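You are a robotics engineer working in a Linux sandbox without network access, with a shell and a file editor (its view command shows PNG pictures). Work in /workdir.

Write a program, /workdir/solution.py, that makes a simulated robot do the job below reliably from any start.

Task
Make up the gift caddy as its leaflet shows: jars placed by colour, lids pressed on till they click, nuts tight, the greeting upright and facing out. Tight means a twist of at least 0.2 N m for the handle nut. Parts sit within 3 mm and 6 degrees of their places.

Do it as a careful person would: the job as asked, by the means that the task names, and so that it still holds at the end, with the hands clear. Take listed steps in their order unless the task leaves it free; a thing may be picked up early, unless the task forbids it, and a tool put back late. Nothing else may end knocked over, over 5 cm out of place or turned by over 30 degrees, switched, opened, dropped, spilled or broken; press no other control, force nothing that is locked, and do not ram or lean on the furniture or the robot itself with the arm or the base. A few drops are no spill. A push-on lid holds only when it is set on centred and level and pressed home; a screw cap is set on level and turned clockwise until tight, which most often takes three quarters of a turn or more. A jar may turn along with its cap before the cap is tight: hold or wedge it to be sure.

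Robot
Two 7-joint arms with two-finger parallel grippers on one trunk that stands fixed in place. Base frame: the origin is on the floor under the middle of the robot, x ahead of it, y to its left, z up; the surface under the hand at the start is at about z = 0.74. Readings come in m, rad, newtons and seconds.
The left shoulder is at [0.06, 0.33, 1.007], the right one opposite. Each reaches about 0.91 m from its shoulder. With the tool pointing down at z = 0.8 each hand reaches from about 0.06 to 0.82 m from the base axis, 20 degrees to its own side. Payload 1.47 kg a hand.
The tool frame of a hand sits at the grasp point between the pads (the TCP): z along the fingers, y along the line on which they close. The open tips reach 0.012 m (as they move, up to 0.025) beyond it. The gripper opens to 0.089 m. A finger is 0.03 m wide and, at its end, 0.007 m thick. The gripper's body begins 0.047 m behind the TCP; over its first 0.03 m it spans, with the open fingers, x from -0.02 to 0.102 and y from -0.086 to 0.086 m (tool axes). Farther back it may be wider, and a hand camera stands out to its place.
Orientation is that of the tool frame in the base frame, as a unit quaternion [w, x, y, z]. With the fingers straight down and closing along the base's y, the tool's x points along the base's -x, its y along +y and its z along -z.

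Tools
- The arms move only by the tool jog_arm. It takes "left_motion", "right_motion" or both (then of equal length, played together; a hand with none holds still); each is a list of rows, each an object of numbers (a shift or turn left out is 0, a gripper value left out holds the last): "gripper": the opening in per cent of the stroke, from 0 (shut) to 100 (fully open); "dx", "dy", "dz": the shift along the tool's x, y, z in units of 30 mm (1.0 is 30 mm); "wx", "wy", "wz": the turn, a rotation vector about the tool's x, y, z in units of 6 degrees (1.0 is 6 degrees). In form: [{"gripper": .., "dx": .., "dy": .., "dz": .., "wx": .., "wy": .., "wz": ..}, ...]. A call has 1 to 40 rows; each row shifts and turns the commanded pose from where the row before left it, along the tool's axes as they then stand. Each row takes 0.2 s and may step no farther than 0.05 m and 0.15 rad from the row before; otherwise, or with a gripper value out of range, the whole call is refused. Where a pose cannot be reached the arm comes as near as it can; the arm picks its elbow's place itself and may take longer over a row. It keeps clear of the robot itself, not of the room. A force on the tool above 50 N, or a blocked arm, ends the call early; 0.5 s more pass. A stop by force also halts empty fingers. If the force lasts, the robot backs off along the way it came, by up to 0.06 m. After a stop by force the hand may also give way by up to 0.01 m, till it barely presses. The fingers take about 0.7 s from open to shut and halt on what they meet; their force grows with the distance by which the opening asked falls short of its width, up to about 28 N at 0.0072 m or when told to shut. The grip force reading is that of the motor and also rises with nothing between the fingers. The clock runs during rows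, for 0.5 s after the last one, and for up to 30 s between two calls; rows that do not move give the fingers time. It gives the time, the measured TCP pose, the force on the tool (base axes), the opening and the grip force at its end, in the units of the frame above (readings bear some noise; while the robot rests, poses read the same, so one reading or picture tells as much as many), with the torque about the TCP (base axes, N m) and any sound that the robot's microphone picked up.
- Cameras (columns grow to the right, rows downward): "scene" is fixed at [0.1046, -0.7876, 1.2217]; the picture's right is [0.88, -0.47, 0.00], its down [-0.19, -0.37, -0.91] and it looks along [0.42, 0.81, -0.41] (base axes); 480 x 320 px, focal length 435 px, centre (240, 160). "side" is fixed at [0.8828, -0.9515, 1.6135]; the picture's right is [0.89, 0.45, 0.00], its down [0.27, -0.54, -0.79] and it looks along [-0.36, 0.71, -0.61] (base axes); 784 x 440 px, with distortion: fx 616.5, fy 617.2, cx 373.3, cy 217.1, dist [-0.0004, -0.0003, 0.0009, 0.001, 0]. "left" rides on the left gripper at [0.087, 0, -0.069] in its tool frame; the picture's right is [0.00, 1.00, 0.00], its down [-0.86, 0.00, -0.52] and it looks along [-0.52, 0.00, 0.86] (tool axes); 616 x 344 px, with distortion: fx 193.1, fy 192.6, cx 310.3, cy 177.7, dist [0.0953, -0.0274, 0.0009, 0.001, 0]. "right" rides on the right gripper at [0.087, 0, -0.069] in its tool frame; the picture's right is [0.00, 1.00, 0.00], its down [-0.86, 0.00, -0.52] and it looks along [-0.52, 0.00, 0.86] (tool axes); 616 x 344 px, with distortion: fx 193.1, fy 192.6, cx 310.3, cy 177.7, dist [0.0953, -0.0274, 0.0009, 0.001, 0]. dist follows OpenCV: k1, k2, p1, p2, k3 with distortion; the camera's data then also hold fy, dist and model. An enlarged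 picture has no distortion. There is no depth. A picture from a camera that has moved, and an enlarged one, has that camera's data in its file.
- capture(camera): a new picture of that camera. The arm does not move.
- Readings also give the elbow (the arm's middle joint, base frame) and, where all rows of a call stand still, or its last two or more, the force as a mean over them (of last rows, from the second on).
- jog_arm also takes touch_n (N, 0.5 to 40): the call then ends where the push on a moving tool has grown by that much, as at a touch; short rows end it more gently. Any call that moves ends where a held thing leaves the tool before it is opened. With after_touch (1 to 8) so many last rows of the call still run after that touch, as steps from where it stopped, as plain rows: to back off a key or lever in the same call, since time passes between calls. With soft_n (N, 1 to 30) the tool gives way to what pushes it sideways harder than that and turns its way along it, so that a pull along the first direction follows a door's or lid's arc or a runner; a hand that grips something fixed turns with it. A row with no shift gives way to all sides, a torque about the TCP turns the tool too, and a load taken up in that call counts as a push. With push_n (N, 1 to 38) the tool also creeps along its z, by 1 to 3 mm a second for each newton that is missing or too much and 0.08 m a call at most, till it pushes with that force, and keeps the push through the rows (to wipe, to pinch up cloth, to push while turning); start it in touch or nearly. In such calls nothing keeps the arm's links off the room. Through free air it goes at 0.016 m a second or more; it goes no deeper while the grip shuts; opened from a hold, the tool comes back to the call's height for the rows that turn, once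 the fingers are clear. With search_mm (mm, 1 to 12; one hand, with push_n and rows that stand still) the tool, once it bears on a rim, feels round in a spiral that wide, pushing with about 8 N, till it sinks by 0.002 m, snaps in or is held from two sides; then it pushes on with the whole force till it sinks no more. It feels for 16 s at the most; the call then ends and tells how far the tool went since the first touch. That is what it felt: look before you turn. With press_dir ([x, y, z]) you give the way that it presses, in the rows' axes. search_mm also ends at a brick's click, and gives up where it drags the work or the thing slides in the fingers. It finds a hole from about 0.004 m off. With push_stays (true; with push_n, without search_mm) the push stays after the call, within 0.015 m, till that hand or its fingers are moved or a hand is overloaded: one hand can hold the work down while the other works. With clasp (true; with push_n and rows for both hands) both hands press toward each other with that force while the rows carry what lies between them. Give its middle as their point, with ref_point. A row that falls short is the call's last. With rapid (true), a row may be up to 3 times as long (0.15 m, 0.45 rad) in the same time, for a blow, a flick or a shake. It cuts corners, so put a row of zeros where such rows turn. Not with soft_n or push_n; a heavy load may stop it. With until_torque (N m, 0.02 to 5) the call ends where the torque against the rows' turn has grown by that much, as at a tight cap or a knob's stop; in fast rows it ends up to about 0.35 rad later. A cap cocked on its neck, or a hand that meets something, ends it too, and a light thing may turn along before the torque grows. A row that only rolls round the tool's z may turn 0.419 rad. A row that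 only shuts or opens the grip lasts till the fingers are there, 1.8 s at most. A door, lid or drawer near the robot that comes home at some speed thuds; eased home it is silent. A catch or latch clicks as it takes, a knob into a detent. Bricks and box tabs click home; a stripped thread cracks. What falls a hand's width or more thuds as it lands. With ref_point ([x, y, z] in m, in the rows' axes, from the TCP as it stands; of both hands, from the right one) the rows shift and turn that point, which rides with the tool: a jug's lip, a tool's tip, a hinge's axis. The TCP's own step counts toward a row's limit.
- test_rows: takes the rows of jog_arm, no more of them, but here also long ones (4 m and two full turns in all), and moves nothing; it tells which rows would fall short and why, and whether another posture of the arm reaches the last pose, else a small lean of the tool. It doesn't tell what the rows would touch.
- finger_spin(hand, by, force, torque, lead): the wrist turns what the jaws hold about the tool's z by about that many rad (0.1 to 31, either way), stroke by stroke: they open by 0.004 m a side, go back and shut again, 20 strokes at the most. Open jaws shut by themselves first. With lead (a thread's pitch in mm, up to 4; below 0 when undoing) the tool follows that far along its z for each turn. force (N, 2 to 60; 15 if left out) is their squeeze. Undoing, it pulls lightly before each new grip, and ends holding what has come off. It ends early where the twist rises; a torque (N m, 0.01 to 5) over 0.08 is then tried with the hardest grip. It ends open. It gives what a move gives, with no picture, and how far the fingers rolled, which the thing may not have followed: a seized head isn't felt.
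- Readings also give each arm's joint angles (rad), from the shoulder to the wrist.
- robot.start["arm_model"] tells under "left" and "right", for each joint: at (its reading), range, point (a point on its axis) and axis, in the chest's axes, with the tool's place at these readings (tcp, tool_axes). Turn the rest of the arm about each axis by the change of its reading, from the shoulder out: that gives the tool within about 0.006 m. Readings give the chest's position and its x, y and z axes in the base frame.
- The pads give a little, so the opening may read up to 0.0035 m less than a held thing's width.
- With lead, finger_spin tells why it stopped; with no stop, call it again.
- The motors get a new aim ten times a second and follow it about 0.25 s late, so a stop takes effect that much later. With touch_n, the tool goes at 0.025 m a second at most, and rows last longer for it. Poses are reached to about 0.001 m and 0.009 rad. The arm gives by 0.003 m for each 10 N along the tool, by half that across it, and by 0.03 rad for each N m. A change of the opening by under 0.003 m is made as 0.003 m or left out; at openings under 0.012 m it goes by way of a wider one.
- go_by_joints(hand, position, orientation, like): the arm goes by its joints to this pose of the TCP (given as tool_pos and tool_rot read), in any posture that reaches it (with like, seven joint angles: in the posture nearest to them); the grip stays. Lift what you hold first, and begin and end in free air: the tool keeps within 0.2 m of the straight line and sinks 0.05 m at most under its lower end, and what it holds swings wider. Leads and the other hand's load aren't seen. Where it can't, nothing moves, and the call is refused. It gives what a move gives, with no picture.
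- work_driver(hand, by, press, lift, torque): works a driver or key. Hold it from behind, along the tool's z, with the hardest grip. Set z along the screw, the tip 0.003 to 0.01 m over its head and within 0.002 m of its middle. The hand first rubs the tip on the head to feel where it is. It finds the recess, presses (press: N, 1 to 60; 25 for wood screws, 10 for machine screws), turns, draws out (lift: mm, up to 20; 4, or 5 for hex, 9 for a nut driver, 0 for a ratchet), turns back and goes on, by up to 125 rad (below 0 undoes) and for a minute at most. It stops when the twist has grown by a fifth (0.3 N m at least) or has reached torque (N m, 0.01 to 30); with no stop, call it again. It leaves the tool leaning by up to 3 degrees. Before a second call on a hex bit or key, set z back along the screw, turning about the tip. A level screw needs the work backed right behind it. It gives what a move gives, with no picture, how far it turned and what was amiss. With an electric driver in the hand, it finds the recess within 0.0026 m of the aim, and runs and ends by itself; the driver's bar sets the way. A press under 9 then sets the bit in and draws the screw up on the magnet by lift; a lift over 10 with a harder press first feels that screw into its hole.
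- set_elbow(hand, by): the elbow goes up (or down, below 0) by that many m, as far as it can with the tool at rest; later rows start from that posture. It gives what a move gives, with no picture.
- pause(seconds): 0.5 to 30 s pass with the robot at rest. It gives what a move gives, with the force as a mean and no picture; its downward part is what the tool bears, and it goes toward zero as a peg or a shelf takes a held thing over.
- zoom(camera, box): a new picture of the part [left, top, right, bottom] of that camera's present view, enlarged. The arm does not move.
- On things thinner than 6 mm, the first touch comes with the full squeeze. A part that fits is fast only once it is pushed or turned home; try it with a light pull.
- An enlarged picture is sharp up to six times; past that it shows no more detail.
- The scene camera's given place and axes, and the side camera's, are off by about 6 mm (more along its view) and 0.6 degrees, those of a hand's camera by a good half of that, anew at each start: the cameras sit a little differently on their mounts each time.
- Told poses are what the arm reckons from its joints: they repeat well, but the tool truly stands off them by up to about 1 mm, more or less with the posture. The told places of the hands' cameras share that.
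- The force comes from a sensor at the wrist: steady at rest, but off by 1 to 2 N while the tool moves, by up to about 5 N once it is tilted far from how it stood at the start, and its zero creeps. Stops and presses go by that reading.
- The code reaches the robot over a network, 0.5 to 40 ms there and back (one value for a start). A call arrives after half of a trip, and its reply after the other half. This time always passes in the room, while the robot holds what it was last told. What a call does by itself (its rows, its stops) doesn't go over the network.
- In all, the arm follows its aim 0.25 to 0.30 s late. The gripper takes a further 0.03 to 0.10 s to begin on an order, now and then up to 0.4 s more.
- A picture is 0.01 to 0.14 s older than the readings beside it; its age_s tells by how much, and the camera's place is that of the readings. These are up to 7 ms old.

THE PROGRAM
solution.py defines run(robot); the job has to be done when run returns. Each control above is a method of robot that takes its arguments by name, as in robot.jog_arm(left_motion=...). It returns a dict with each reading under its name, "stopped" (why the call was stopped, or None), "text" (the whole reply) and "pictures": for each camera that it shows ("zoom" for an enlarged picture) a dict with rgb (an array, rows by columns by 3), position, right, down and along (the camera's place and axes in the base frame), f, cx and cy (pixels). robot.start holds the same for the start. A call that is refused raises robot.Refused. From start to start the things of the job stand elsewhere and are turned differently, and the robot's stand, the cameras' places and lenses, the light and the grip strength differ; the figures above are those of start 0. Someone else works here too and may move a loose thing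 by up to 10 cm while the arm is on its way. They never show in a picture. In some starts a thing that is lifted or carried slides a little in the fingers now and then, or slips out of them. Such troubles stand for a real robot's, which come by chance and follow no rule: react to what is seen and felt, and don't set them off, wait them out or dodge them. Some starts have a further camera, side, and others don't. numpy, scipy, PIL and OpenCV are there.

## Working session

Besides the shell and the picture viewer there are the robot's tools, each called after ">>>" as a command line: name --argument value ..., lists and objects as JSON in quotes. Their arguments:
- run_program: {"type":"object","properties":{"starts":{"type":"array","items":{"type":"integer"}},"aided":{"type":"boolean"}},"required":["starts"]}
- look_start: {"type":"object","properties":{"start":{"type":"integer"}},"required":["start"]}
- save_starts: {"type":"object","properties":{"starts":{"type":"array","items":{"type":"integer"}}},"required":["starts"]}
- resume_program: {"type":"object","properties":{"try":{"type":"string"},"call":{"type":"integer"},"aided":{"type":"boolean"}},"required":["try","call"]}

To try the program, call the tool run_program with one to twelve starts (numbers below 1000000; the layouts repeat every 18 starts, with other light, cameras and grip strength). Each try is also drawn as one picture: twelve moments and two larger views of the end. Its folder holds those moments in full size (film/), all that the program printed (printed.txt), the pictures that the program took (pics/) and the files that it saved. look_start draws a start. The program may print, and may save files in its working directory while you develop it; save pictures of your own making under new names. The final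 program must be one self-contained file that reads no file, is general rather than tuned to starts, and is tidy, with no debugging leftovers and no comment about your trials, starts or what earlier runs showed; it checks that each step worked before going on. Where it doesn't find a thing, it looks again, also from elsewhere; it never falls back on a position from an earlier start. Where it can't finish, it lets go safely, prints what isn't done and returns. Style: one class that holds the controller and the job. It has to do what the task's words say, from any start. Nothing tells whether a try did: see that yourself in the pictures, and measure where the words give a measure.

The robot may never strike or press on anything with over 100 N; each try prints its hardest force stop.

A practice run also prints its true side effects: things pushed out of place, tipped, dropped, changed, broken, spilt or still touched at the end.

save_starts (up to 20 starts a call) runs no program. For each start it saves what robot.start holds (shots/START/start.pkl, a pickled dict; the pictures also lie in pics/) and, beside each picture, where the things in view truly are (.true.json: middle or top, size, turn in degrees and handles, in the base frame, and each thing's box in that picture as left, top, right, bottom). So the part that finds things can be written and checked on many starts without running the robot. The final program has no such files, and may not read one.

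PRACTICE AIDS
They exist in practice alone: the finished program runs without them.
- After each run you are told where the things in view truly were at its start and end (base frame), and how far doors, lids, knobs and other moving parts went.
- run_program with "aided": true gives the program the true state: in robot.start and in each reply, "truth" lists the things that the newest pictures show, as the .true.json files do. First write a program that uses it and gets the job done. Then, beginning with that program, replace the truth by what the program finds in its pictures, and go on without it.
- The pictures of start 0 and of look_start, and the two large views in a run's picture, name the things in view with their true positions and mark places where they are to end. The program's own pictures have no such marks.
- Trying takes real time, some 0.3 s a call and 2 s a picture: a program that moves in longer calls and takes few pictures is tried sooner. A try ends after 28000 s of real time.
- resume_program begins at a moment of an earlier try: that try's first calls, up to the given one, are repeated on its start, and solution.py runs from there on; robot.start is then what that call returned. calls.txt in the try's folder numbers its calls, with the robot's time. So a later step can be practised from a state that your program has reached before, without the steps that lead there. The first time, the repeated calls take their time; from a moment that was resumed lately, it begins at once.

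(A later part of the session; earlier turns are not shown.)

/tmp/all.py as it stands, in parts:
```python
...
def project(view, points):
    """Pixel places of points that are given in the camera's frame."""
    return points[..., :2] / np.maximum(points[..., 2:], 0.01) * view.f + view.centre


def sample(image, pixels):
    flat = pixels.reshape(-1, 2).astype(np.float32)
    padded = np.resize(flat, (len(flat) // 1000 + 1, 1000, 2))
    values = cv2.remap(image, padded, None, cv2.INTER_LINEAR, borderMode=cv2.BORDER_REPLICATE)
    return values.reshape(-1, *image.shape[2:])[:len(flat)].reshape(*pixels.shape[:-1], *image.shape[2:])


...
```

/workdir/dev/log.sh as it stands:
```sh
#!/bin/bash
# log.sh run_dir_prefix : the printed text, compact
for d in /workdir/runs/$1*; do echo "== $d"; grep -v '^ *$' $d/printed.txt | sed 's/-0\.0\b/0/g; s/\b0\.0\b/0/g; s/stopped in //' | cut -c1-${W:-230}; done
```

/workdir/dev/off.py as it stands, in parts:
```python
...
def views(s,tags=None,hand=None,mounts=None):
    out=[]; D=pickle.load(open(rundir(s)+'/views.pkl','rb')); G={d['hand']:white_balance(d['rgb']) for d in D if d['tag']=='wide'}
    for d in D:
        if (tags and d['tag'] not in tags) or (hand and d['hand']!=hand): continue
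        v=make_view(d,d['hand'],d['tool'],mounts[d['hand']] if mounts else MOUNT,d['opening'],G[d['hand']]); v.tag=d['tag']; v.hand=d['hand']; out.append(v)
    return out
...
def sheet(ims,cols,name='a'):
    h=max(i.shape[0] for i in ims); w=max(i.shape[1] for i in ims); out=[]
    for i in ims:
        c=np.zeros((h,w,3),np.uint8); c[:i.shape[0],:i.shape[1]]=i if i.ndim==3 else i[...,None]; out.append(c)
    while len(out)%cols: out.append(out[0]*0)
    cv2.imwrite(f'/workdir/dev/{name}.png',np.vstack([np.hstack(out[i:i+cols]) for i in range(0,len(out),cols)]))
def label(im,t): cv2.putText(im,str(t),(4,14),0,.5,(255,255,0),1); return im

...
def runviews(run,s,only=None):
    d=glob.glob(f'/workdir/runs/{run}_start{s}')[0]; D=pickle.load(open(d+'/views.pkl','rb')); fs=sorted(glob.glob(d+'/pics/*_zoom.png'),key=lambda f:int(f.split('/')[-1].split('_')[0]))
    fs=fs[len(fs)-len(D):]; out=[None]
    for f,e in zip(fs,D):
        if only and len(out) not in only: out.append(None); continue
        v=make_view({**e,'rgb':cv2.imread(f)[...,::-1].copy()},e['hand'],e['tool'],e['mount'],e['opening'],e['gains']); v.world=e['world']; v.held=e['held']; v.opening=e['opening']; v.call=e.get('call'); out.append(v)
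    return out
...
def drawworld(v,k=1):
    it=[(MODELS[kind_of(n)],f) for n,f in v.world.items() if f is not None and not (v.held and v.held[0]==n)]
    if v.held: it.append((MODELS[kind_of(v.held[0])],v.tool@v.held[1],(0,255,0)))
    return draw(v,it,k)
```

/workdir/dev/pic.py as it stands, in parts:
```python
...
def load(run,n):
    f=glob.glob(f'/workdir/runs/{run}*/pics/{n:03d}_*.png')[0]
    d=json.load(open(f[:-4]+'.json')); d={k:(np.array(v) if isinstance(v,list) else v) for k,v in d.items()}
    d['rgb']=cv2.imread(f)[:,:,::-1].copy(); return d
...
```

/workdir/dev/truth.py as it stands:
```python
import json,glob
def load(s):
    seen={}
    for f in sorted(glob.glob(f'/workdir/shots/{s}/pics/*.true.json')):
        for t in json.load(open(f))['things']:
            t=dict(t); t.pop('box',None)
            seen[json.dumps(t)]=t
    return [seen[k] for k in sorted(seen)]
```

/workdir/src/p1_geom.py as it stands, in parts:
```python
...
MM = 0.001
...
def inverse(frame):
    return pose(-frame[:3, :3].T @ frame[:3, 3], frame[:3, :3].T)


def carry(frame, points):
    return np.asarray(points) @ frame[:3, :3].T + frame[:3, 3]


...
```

```bash
cd /workdir/dev; ./log.sh 022_start13 | grep -n -A14 'GRIP right long' | cut -c1-200 | head -24; ./log.sh 022_start13 | grep -B6 'SETBACK' | cut -c1-260
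```

```text
23:GRIP right long divider 2 3.9 [0.1 0.6 -0.1 -0.2 0.2 0.1]
24-LEG 247.2 right place
25-[38] [39] TRACK 0.87 [-0.2 -0.1 -0.2 0 0 0] [40] ALIGN 0.75  0.1 0 0] HELD 0.92 [-0.1 0.6 -1.1 0.1 -0.1 0.4] [41] [42] TRACK 0.9 [0.5 0.1 0.3 0 0 0] [43] ALIGN 0.66  0.1 0 0] HELD 0.92 [0 0.2 -0.8 
26-[44] [45] TRACK 0.88 [-0.8 0.1 0 0 0 0] [46] ALIGN 0.74  0.1 0 0] HELD 0.98 [-1.5 0 0.1 0 0.3 0] [47] [48] TRACK 0.88 [0.6 0 -0.2 0 0 0] [49] ALIGN 0.68 0 0.1 0 0] HELD 0.94 [1.5 0.2 0.2 -0.2 -0.2 
27-[50] [51] TRACK 0.87 [-0.7 0.1 -0.2 0 0 -0.1] [52] ALIGN 0.71  0.1 0 0] CONFIRM long divider 2 0.95 [-0.9 1.7 1.0 0 0 0.1]
28-DONE long divider 2 [2.7 1.2] [-0.1 2.6 1.2 0 0 0.1]
29-PLAN 280.4 long divider 2 left 167 1.1
30-[53] CONFIRM long divider 2 1.0 [-0.7 -1.5 0 0 0 0.6]
31-[54] CONFIRM long divider 2 1.0 [0.4 0.2 0 0 0 0]
32-GRIP left long divider 2 3.9 [0.1 -0.4 -0.2 -0.1 0.1 0.1]
33-LEG 312.7 left place
34-[55] [56] TRACK 0.9 [-0.7 0.4 0.4 0 0 0.8] [57] ALIGN 0.46  0 0.1 0] HELD 0.9 [-0.3 -0.3 -2.1 0 -1.0 -0.1] LEG 316.5 left place
35-[58] [59] TRACK 0.91 [0 0.2 0.2 0 0 0] [60] ALIGN 0.54  0 0 0] HELD 0.93 [-0.1 0 0.1 -0.1 -0.3 0] [61] [62] TRACK 0.92 [0.3 -0.5 -0.4 0 0 0] [63] ALIGN 0.57  -0.2 0.2 0.1] HELD 0.87 [0.3 -0.1 2.3 0
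36-[64] [65] TRACK 0.9 [-0.1 0.7 0.3 0 0 0] [66] ALIGN 0.53  0 0 0] HELD 0.92 [-0.2 0.1 -2.4 0 -0.6 0] LEG 328.9 left place
37-[67] [68] TRACK 0.92 [0 -0.3 0 0 0 0] [69] ALIGN 0.52  0 0 0] HELD 0.92 [-0.1 0 -0.1 0 -0.2 0] [70] [71] TRACK 0.92 [0 -0.3 -0.7 0 0 0] [72] ALIGN 0.6  -0.2 0.2 0.1] HELD 0.89 [0.3 -0.1 2.4 0.1 0.8
[112] [113] TRACK 0.9 [0 0.1 0.1 0 0 0] [114] ALIGN 0.56  0 0 0] HELD 0.9 [-0.1 0 -0.1 0 -0.1 0] [115] [116] TRACK 0.91 [0.1 -0.5 -0.1 0 0 0] [117] ALIGN 0.6  -0.1 0.2 0.1] HELD 0.86 [0.3 -0.1 2.6 0.1 0.8 0] LEG 400.2 left place
[118] [119] TRACK 0.9 [-0.3 0.5 0 0 0 0] [120] ALIGN 0.5  0 0.1 0.1] HELD 0.94 [4.2 0.1 -2.0 -0.1 -1.1 0] LEG 404.3 left place
[121] [122] TRACK 0.91 [-0.1 -0.3 0.2 0 0 0] [123] ALIGN 0.51  0 0 0] HELD 0.95 [0.5 0 0.7 0 0.6 0] [124] [125] TRACK 0.91 [0.4 1.3 -0.4 0 0 -0.1] [126] ALIGN 0.6  -0.2 0.2 0.1] HELD 0.95 [-10.8 -0.1 -6.8 -0.1 -27.9 0.1] LEG 412.6
[127] [128] HELD 0.87 [1.7 -0.3 -6.6 0.1 2.2 0.1] LEG 426.6 left rest
[129] [130] HELD 0.86 [0.5 0 -0.8 0 -0.5 0] ARRIVE [0 0.1 -0.3 0.2 0.1 0] LOWER row 8 ( [0.4 0.2 8.5 0.2 0.1 0] [0.4, -0.1, 0.3]
[131] [132] [133] SEE long divider 2 0.2 [562.6 563.5 817.4] 40
SETBACK the long divider is not where it was
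```

```bash
cd /workdir/dev; python3 - <<'EOF'
from off import *
V=runviews('022',13,{60,63,126,52})
sheet([label(drawworld(V[i],2)[:, 150:1080],i) for i in (60,63,126,52)],2)
EOF
```

```text
(no output)
```

View /workdir/dev/a.png

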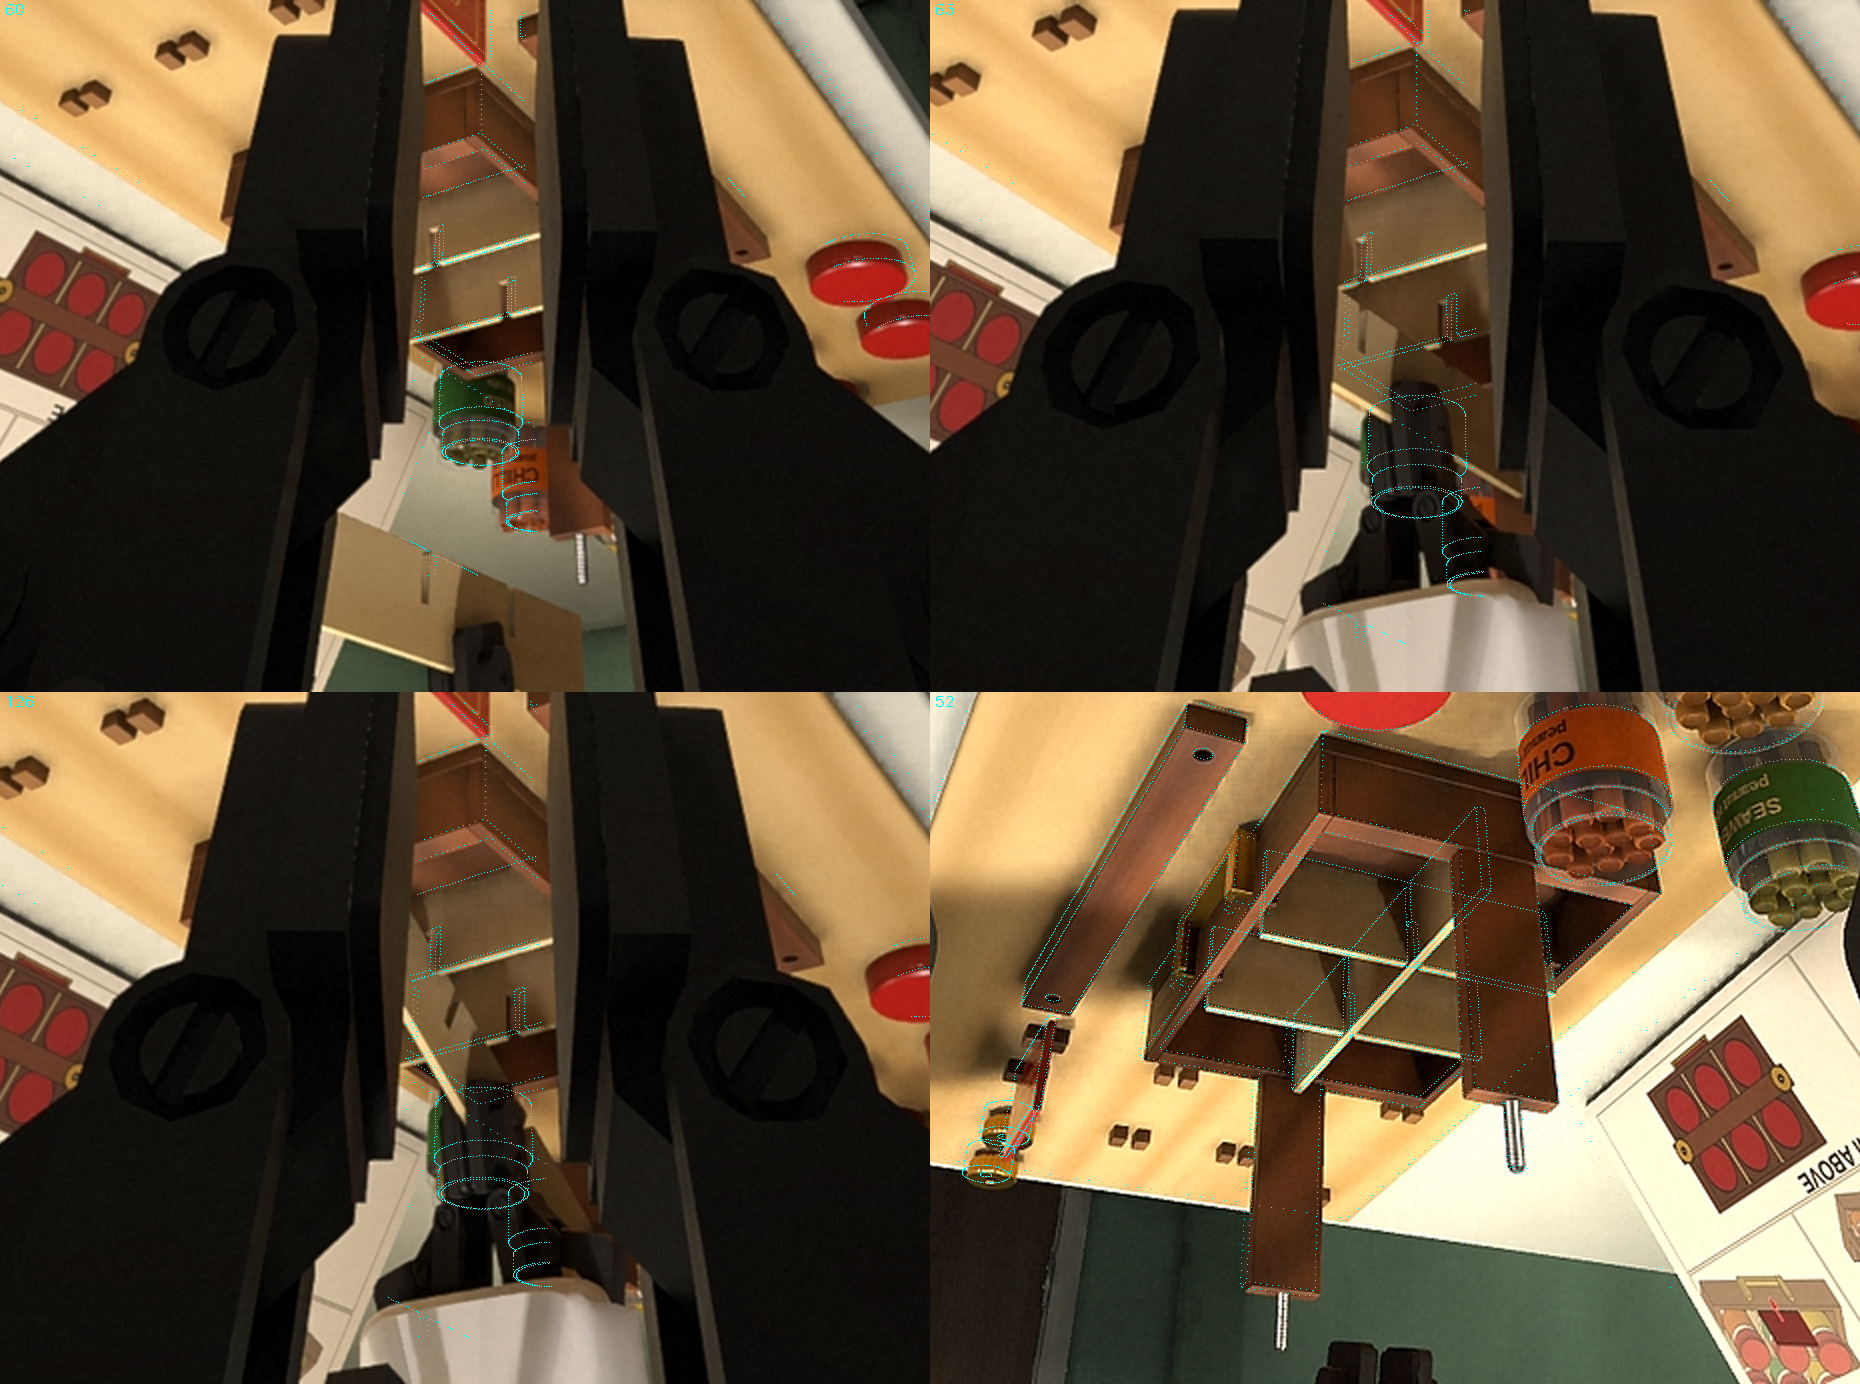

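```bash
cd /workdir/dev
python3 - <<'EOF'
from off import *
ims=[]
for s in (3,5,10,13,14,22,32):
    S=pickle.load(open(f'/workdir/runs/022_start{s}/sets.pkl','rb'))
    V=runviews('022',s,{e['first']+5 for e in S})
    for i,e in enumerate(S):
        ims.append(label(cv2.resize(V[e['first']+5].rgb[:,100:516,::-1].copy(),None,fx=.55,fy=.55,interpolation=cv2.INTER_AREA),f"{s}.{i} {e['name']}"))
sheet(ims,8)
EOF
```

```text
(no output)
```

View /workdir/dev/a.png

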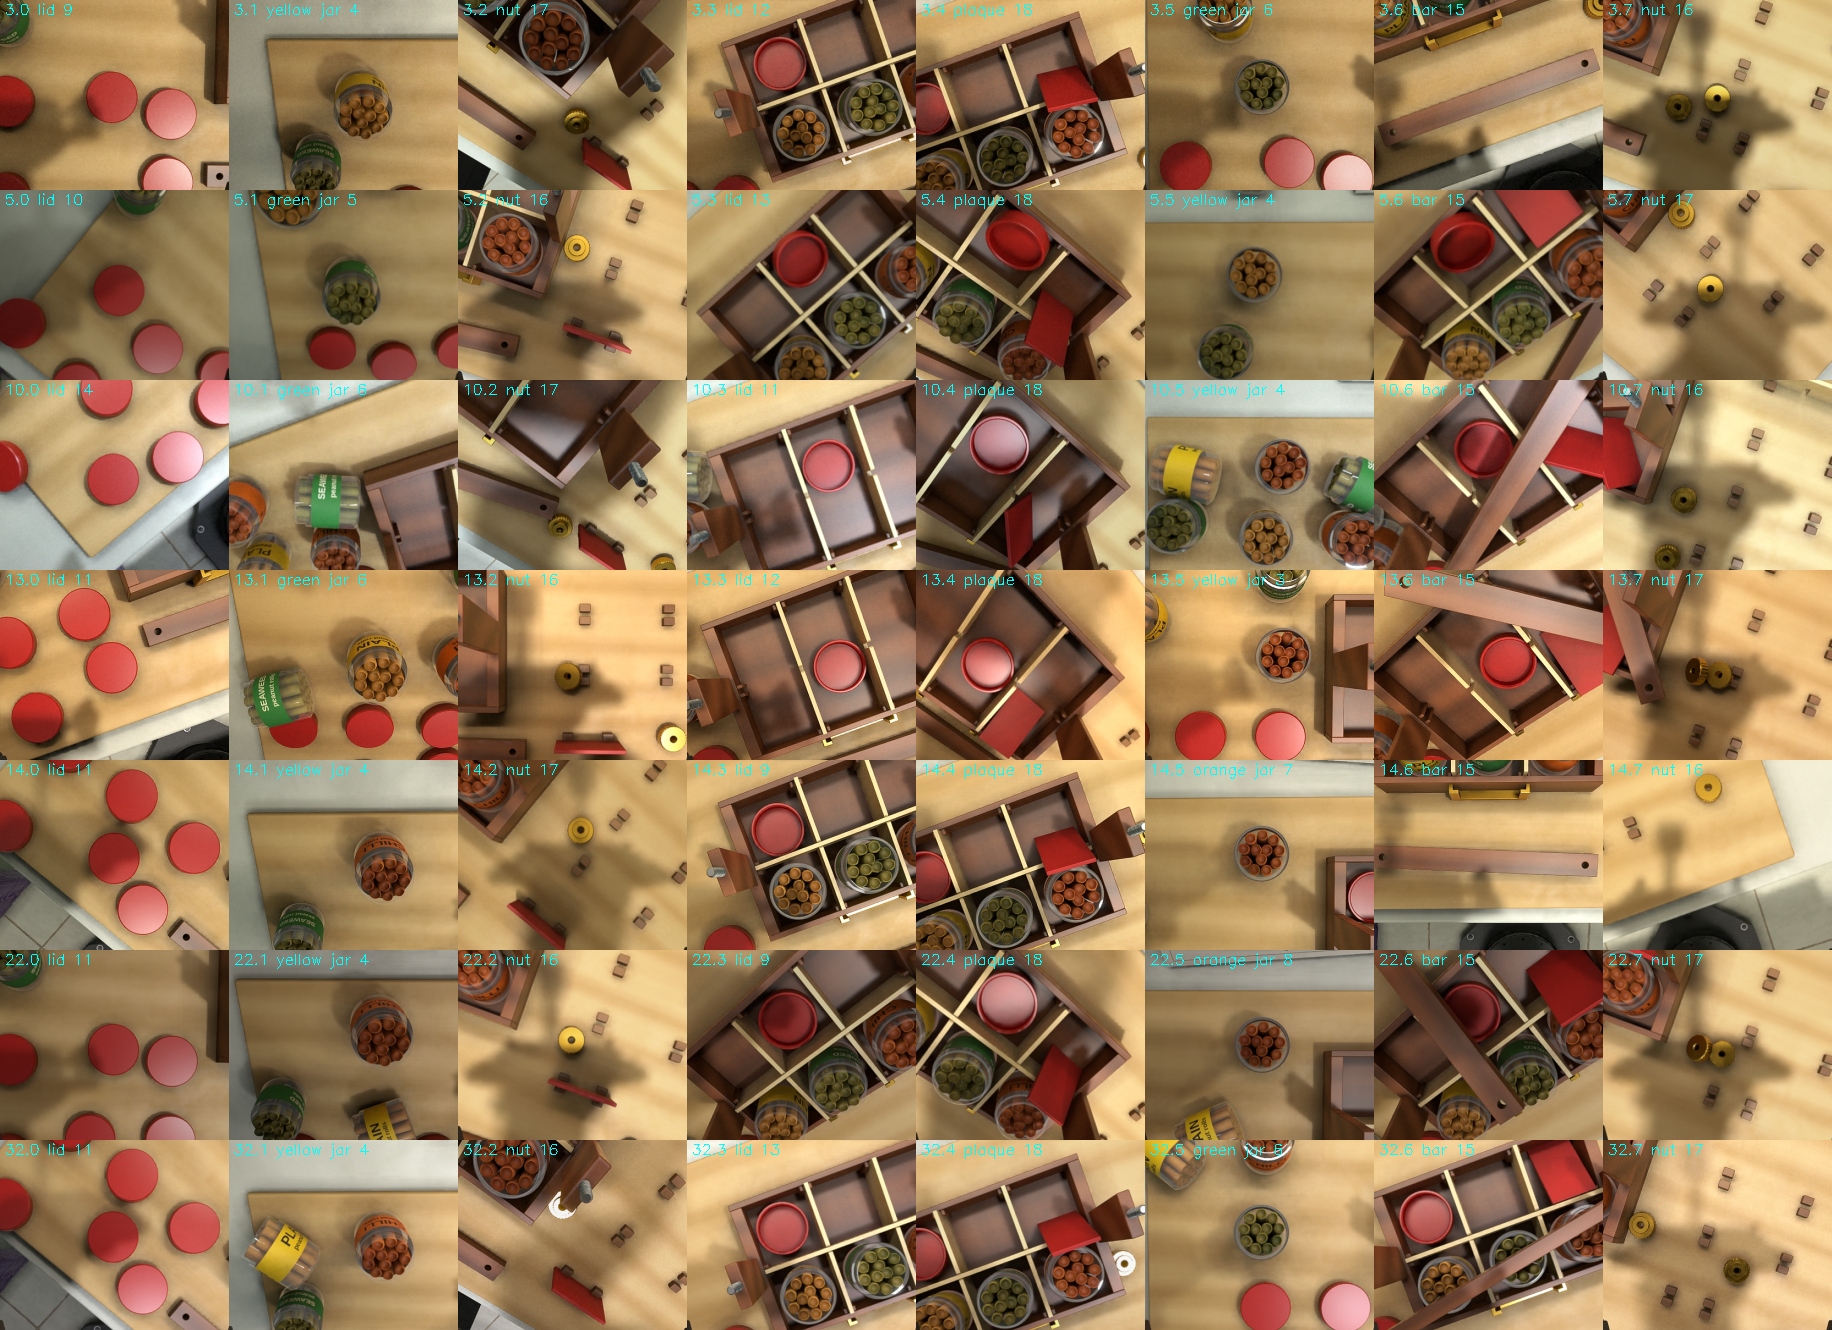

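```bash
cd /workdir/dev; python3 - <<'EOF'
from off import *
ims=[]
for s,i in ((14,2),(5,2),(22,7),(13,7)):
    e=pickle.load(open(f'/workdir/runs/022_start{s}/sets.pkl','rb'))[i]
    idx=[e['first']+k for k in (1,3,5,7,9,11)]
    V=runviews('022',s,set(idx)); c={14:(.415,-.2),5:(.446,-.13),22:(.46,-.14),13:(.584,-.147)}[s]
    if s==14: c=(.508,-.056)
    for k in idx:
        v=V[k]; p=project(v,carry(inverse(v.camera),np.array([*c,.759]))).astype(int)
        x,y=np.clip(p,60,(556,284)); ims.append(label(cv2.resize(v.rgb[y-60:y+60,x-60:x+60,::-1].copy(),None,fx=2.4,fy=2.4,interpolation=cv2.INTER_CUBIC),f'{s}.{i}'))
sheet(ims,6)
EOF
```

```text
(no output)
```

View /workdir/dev/a.png

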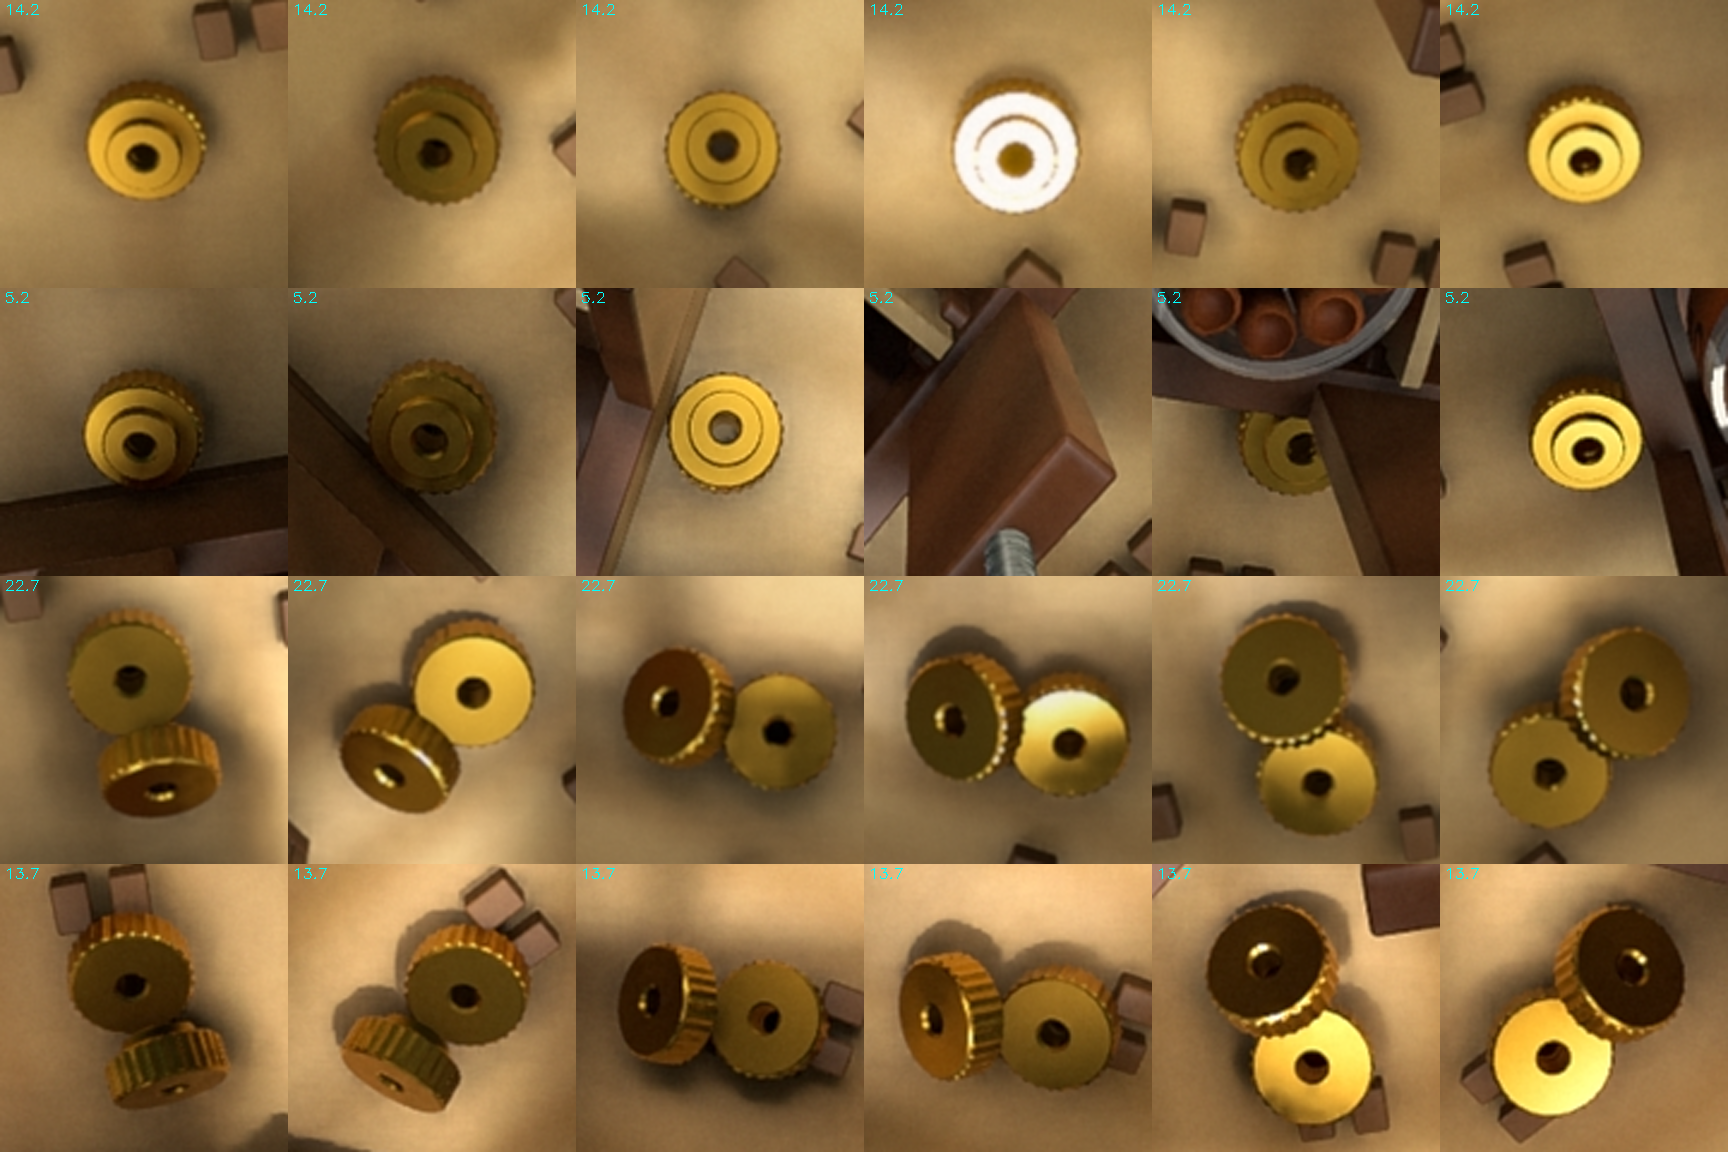

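```bash
cd /workdir/dev; python3 - <<'EOF'
from off import *
def rect(v,fr,side=-1,k=4):
    y,z=np.meshgrid(np.arange(-37,37,1/k)*side,np.arange(46,-2,-1/k))
    P=np.dstack([np.full(y.shape,2.0*side),y,z])*MM
    return sample(v.rgb,project(v,carry(inverse(v.camera)@fr,P)))[...,::-1]
ims=[]
for run,ss in (('022',(3,5,10,13,14,22,32)),('021',(0,2,4)),('019',range(18,30))):
  for s in ss:
    D=pickle.load(open(f'/workdir/runs/{run}_start{s}/views.pkl','rb')); best=[]
    for i,d in enumerate(D):
        fr=[f for n,f in d['world'].items() if n.startswith('plaque')]
        if not fr or fr[0] is None or d['held']: continue
        fr=fr[0]; cam=d['tool']@d['mount']; c=carry(inverse(cam)@fr,[[-.002,y,z] for y in(-.035,.035) for z in(0,.044)]); p=c[:,:2]/c[:,2:]*d['f']+(d['cx'],d['cy'])
        if c[:,2].min()>0 and (p>0).all() and (p<(616,344)).all() and carry(inverse(fr),cam[:3,3])[0]<0: best.append((cv2.contourArea(cv2.convexHull(p.astype(np.float32))),i+1,fr))
    if best:
        a,i,fr=max(best,key=lambda b:b[0]); ims.append(label(rect(runviews(run,s,{i})[i],fr).copy(),f'{s}'))
sheet(ims,6)
EOF
```

```text
(no output)
```

View /workdir/dev/a.png

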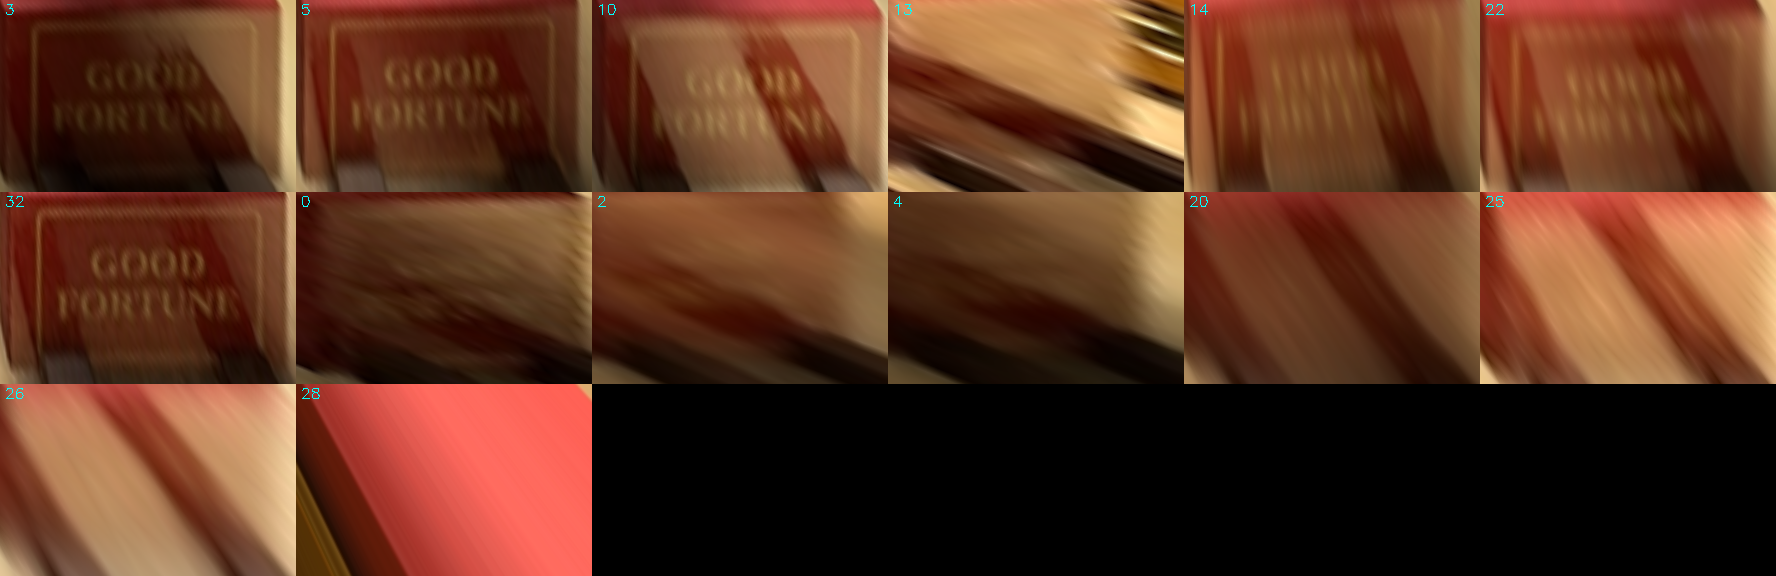

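```bash
cd /workdir; ls; ls src dev; wc -l src/*; cat dev/build.sh
```

```text
dev
old
pics
runs
shots
solution.py
src
start0
dev:
a.png
b.png
base.py
build.sh
c.png
cad.py
cad2.py
calib.py
cams006.pkl
ck.pkl
colours.py
dims.py
drop.py
fake.py
kin.py
leaf.pkl
log.sh
m_left.png
m_scene.png
m_side.png
mont.py
mounts.pkl
off.py
parts.py
pic.py
plan.py
see.py
t.py
t2.py
t_meet.py
t_survey.py
tail.py
truth.py
v.py
world.pkl

src:
p1_geom.py
p2_parts.py
p3_fit.py
p4_find.py
p5_control.py
p6_look.py
p7_plan.py
p8_steps.py
p9_run.py
   190 src/p1_geom.py
   365 src/p2_parts.py
   201 src/p3_fit.py
   220 src/p4_find.py
   301 src/p5_control.py
   235 src/p6_look.py
   208 src/p7_plan.py
   262 src/p8_steps.py
     4 src/p9_run.py
  1986 total
#!/bin/bash
# build.sh [devfile...] : solution.py = src/p*.py (+ dev tails); without tails the "# DEV" lines are stripped
cd /workdir
if [ $# = 0 ]; then cat src/p*.py | grep -v '# DEV' > solution.py; else cat src/p*.py > solution.py; fi
for f in "$@"; do cat dev/$f >> solution.py; done; python3 -m py_compile solution.py && rm -rf __pycache__
```

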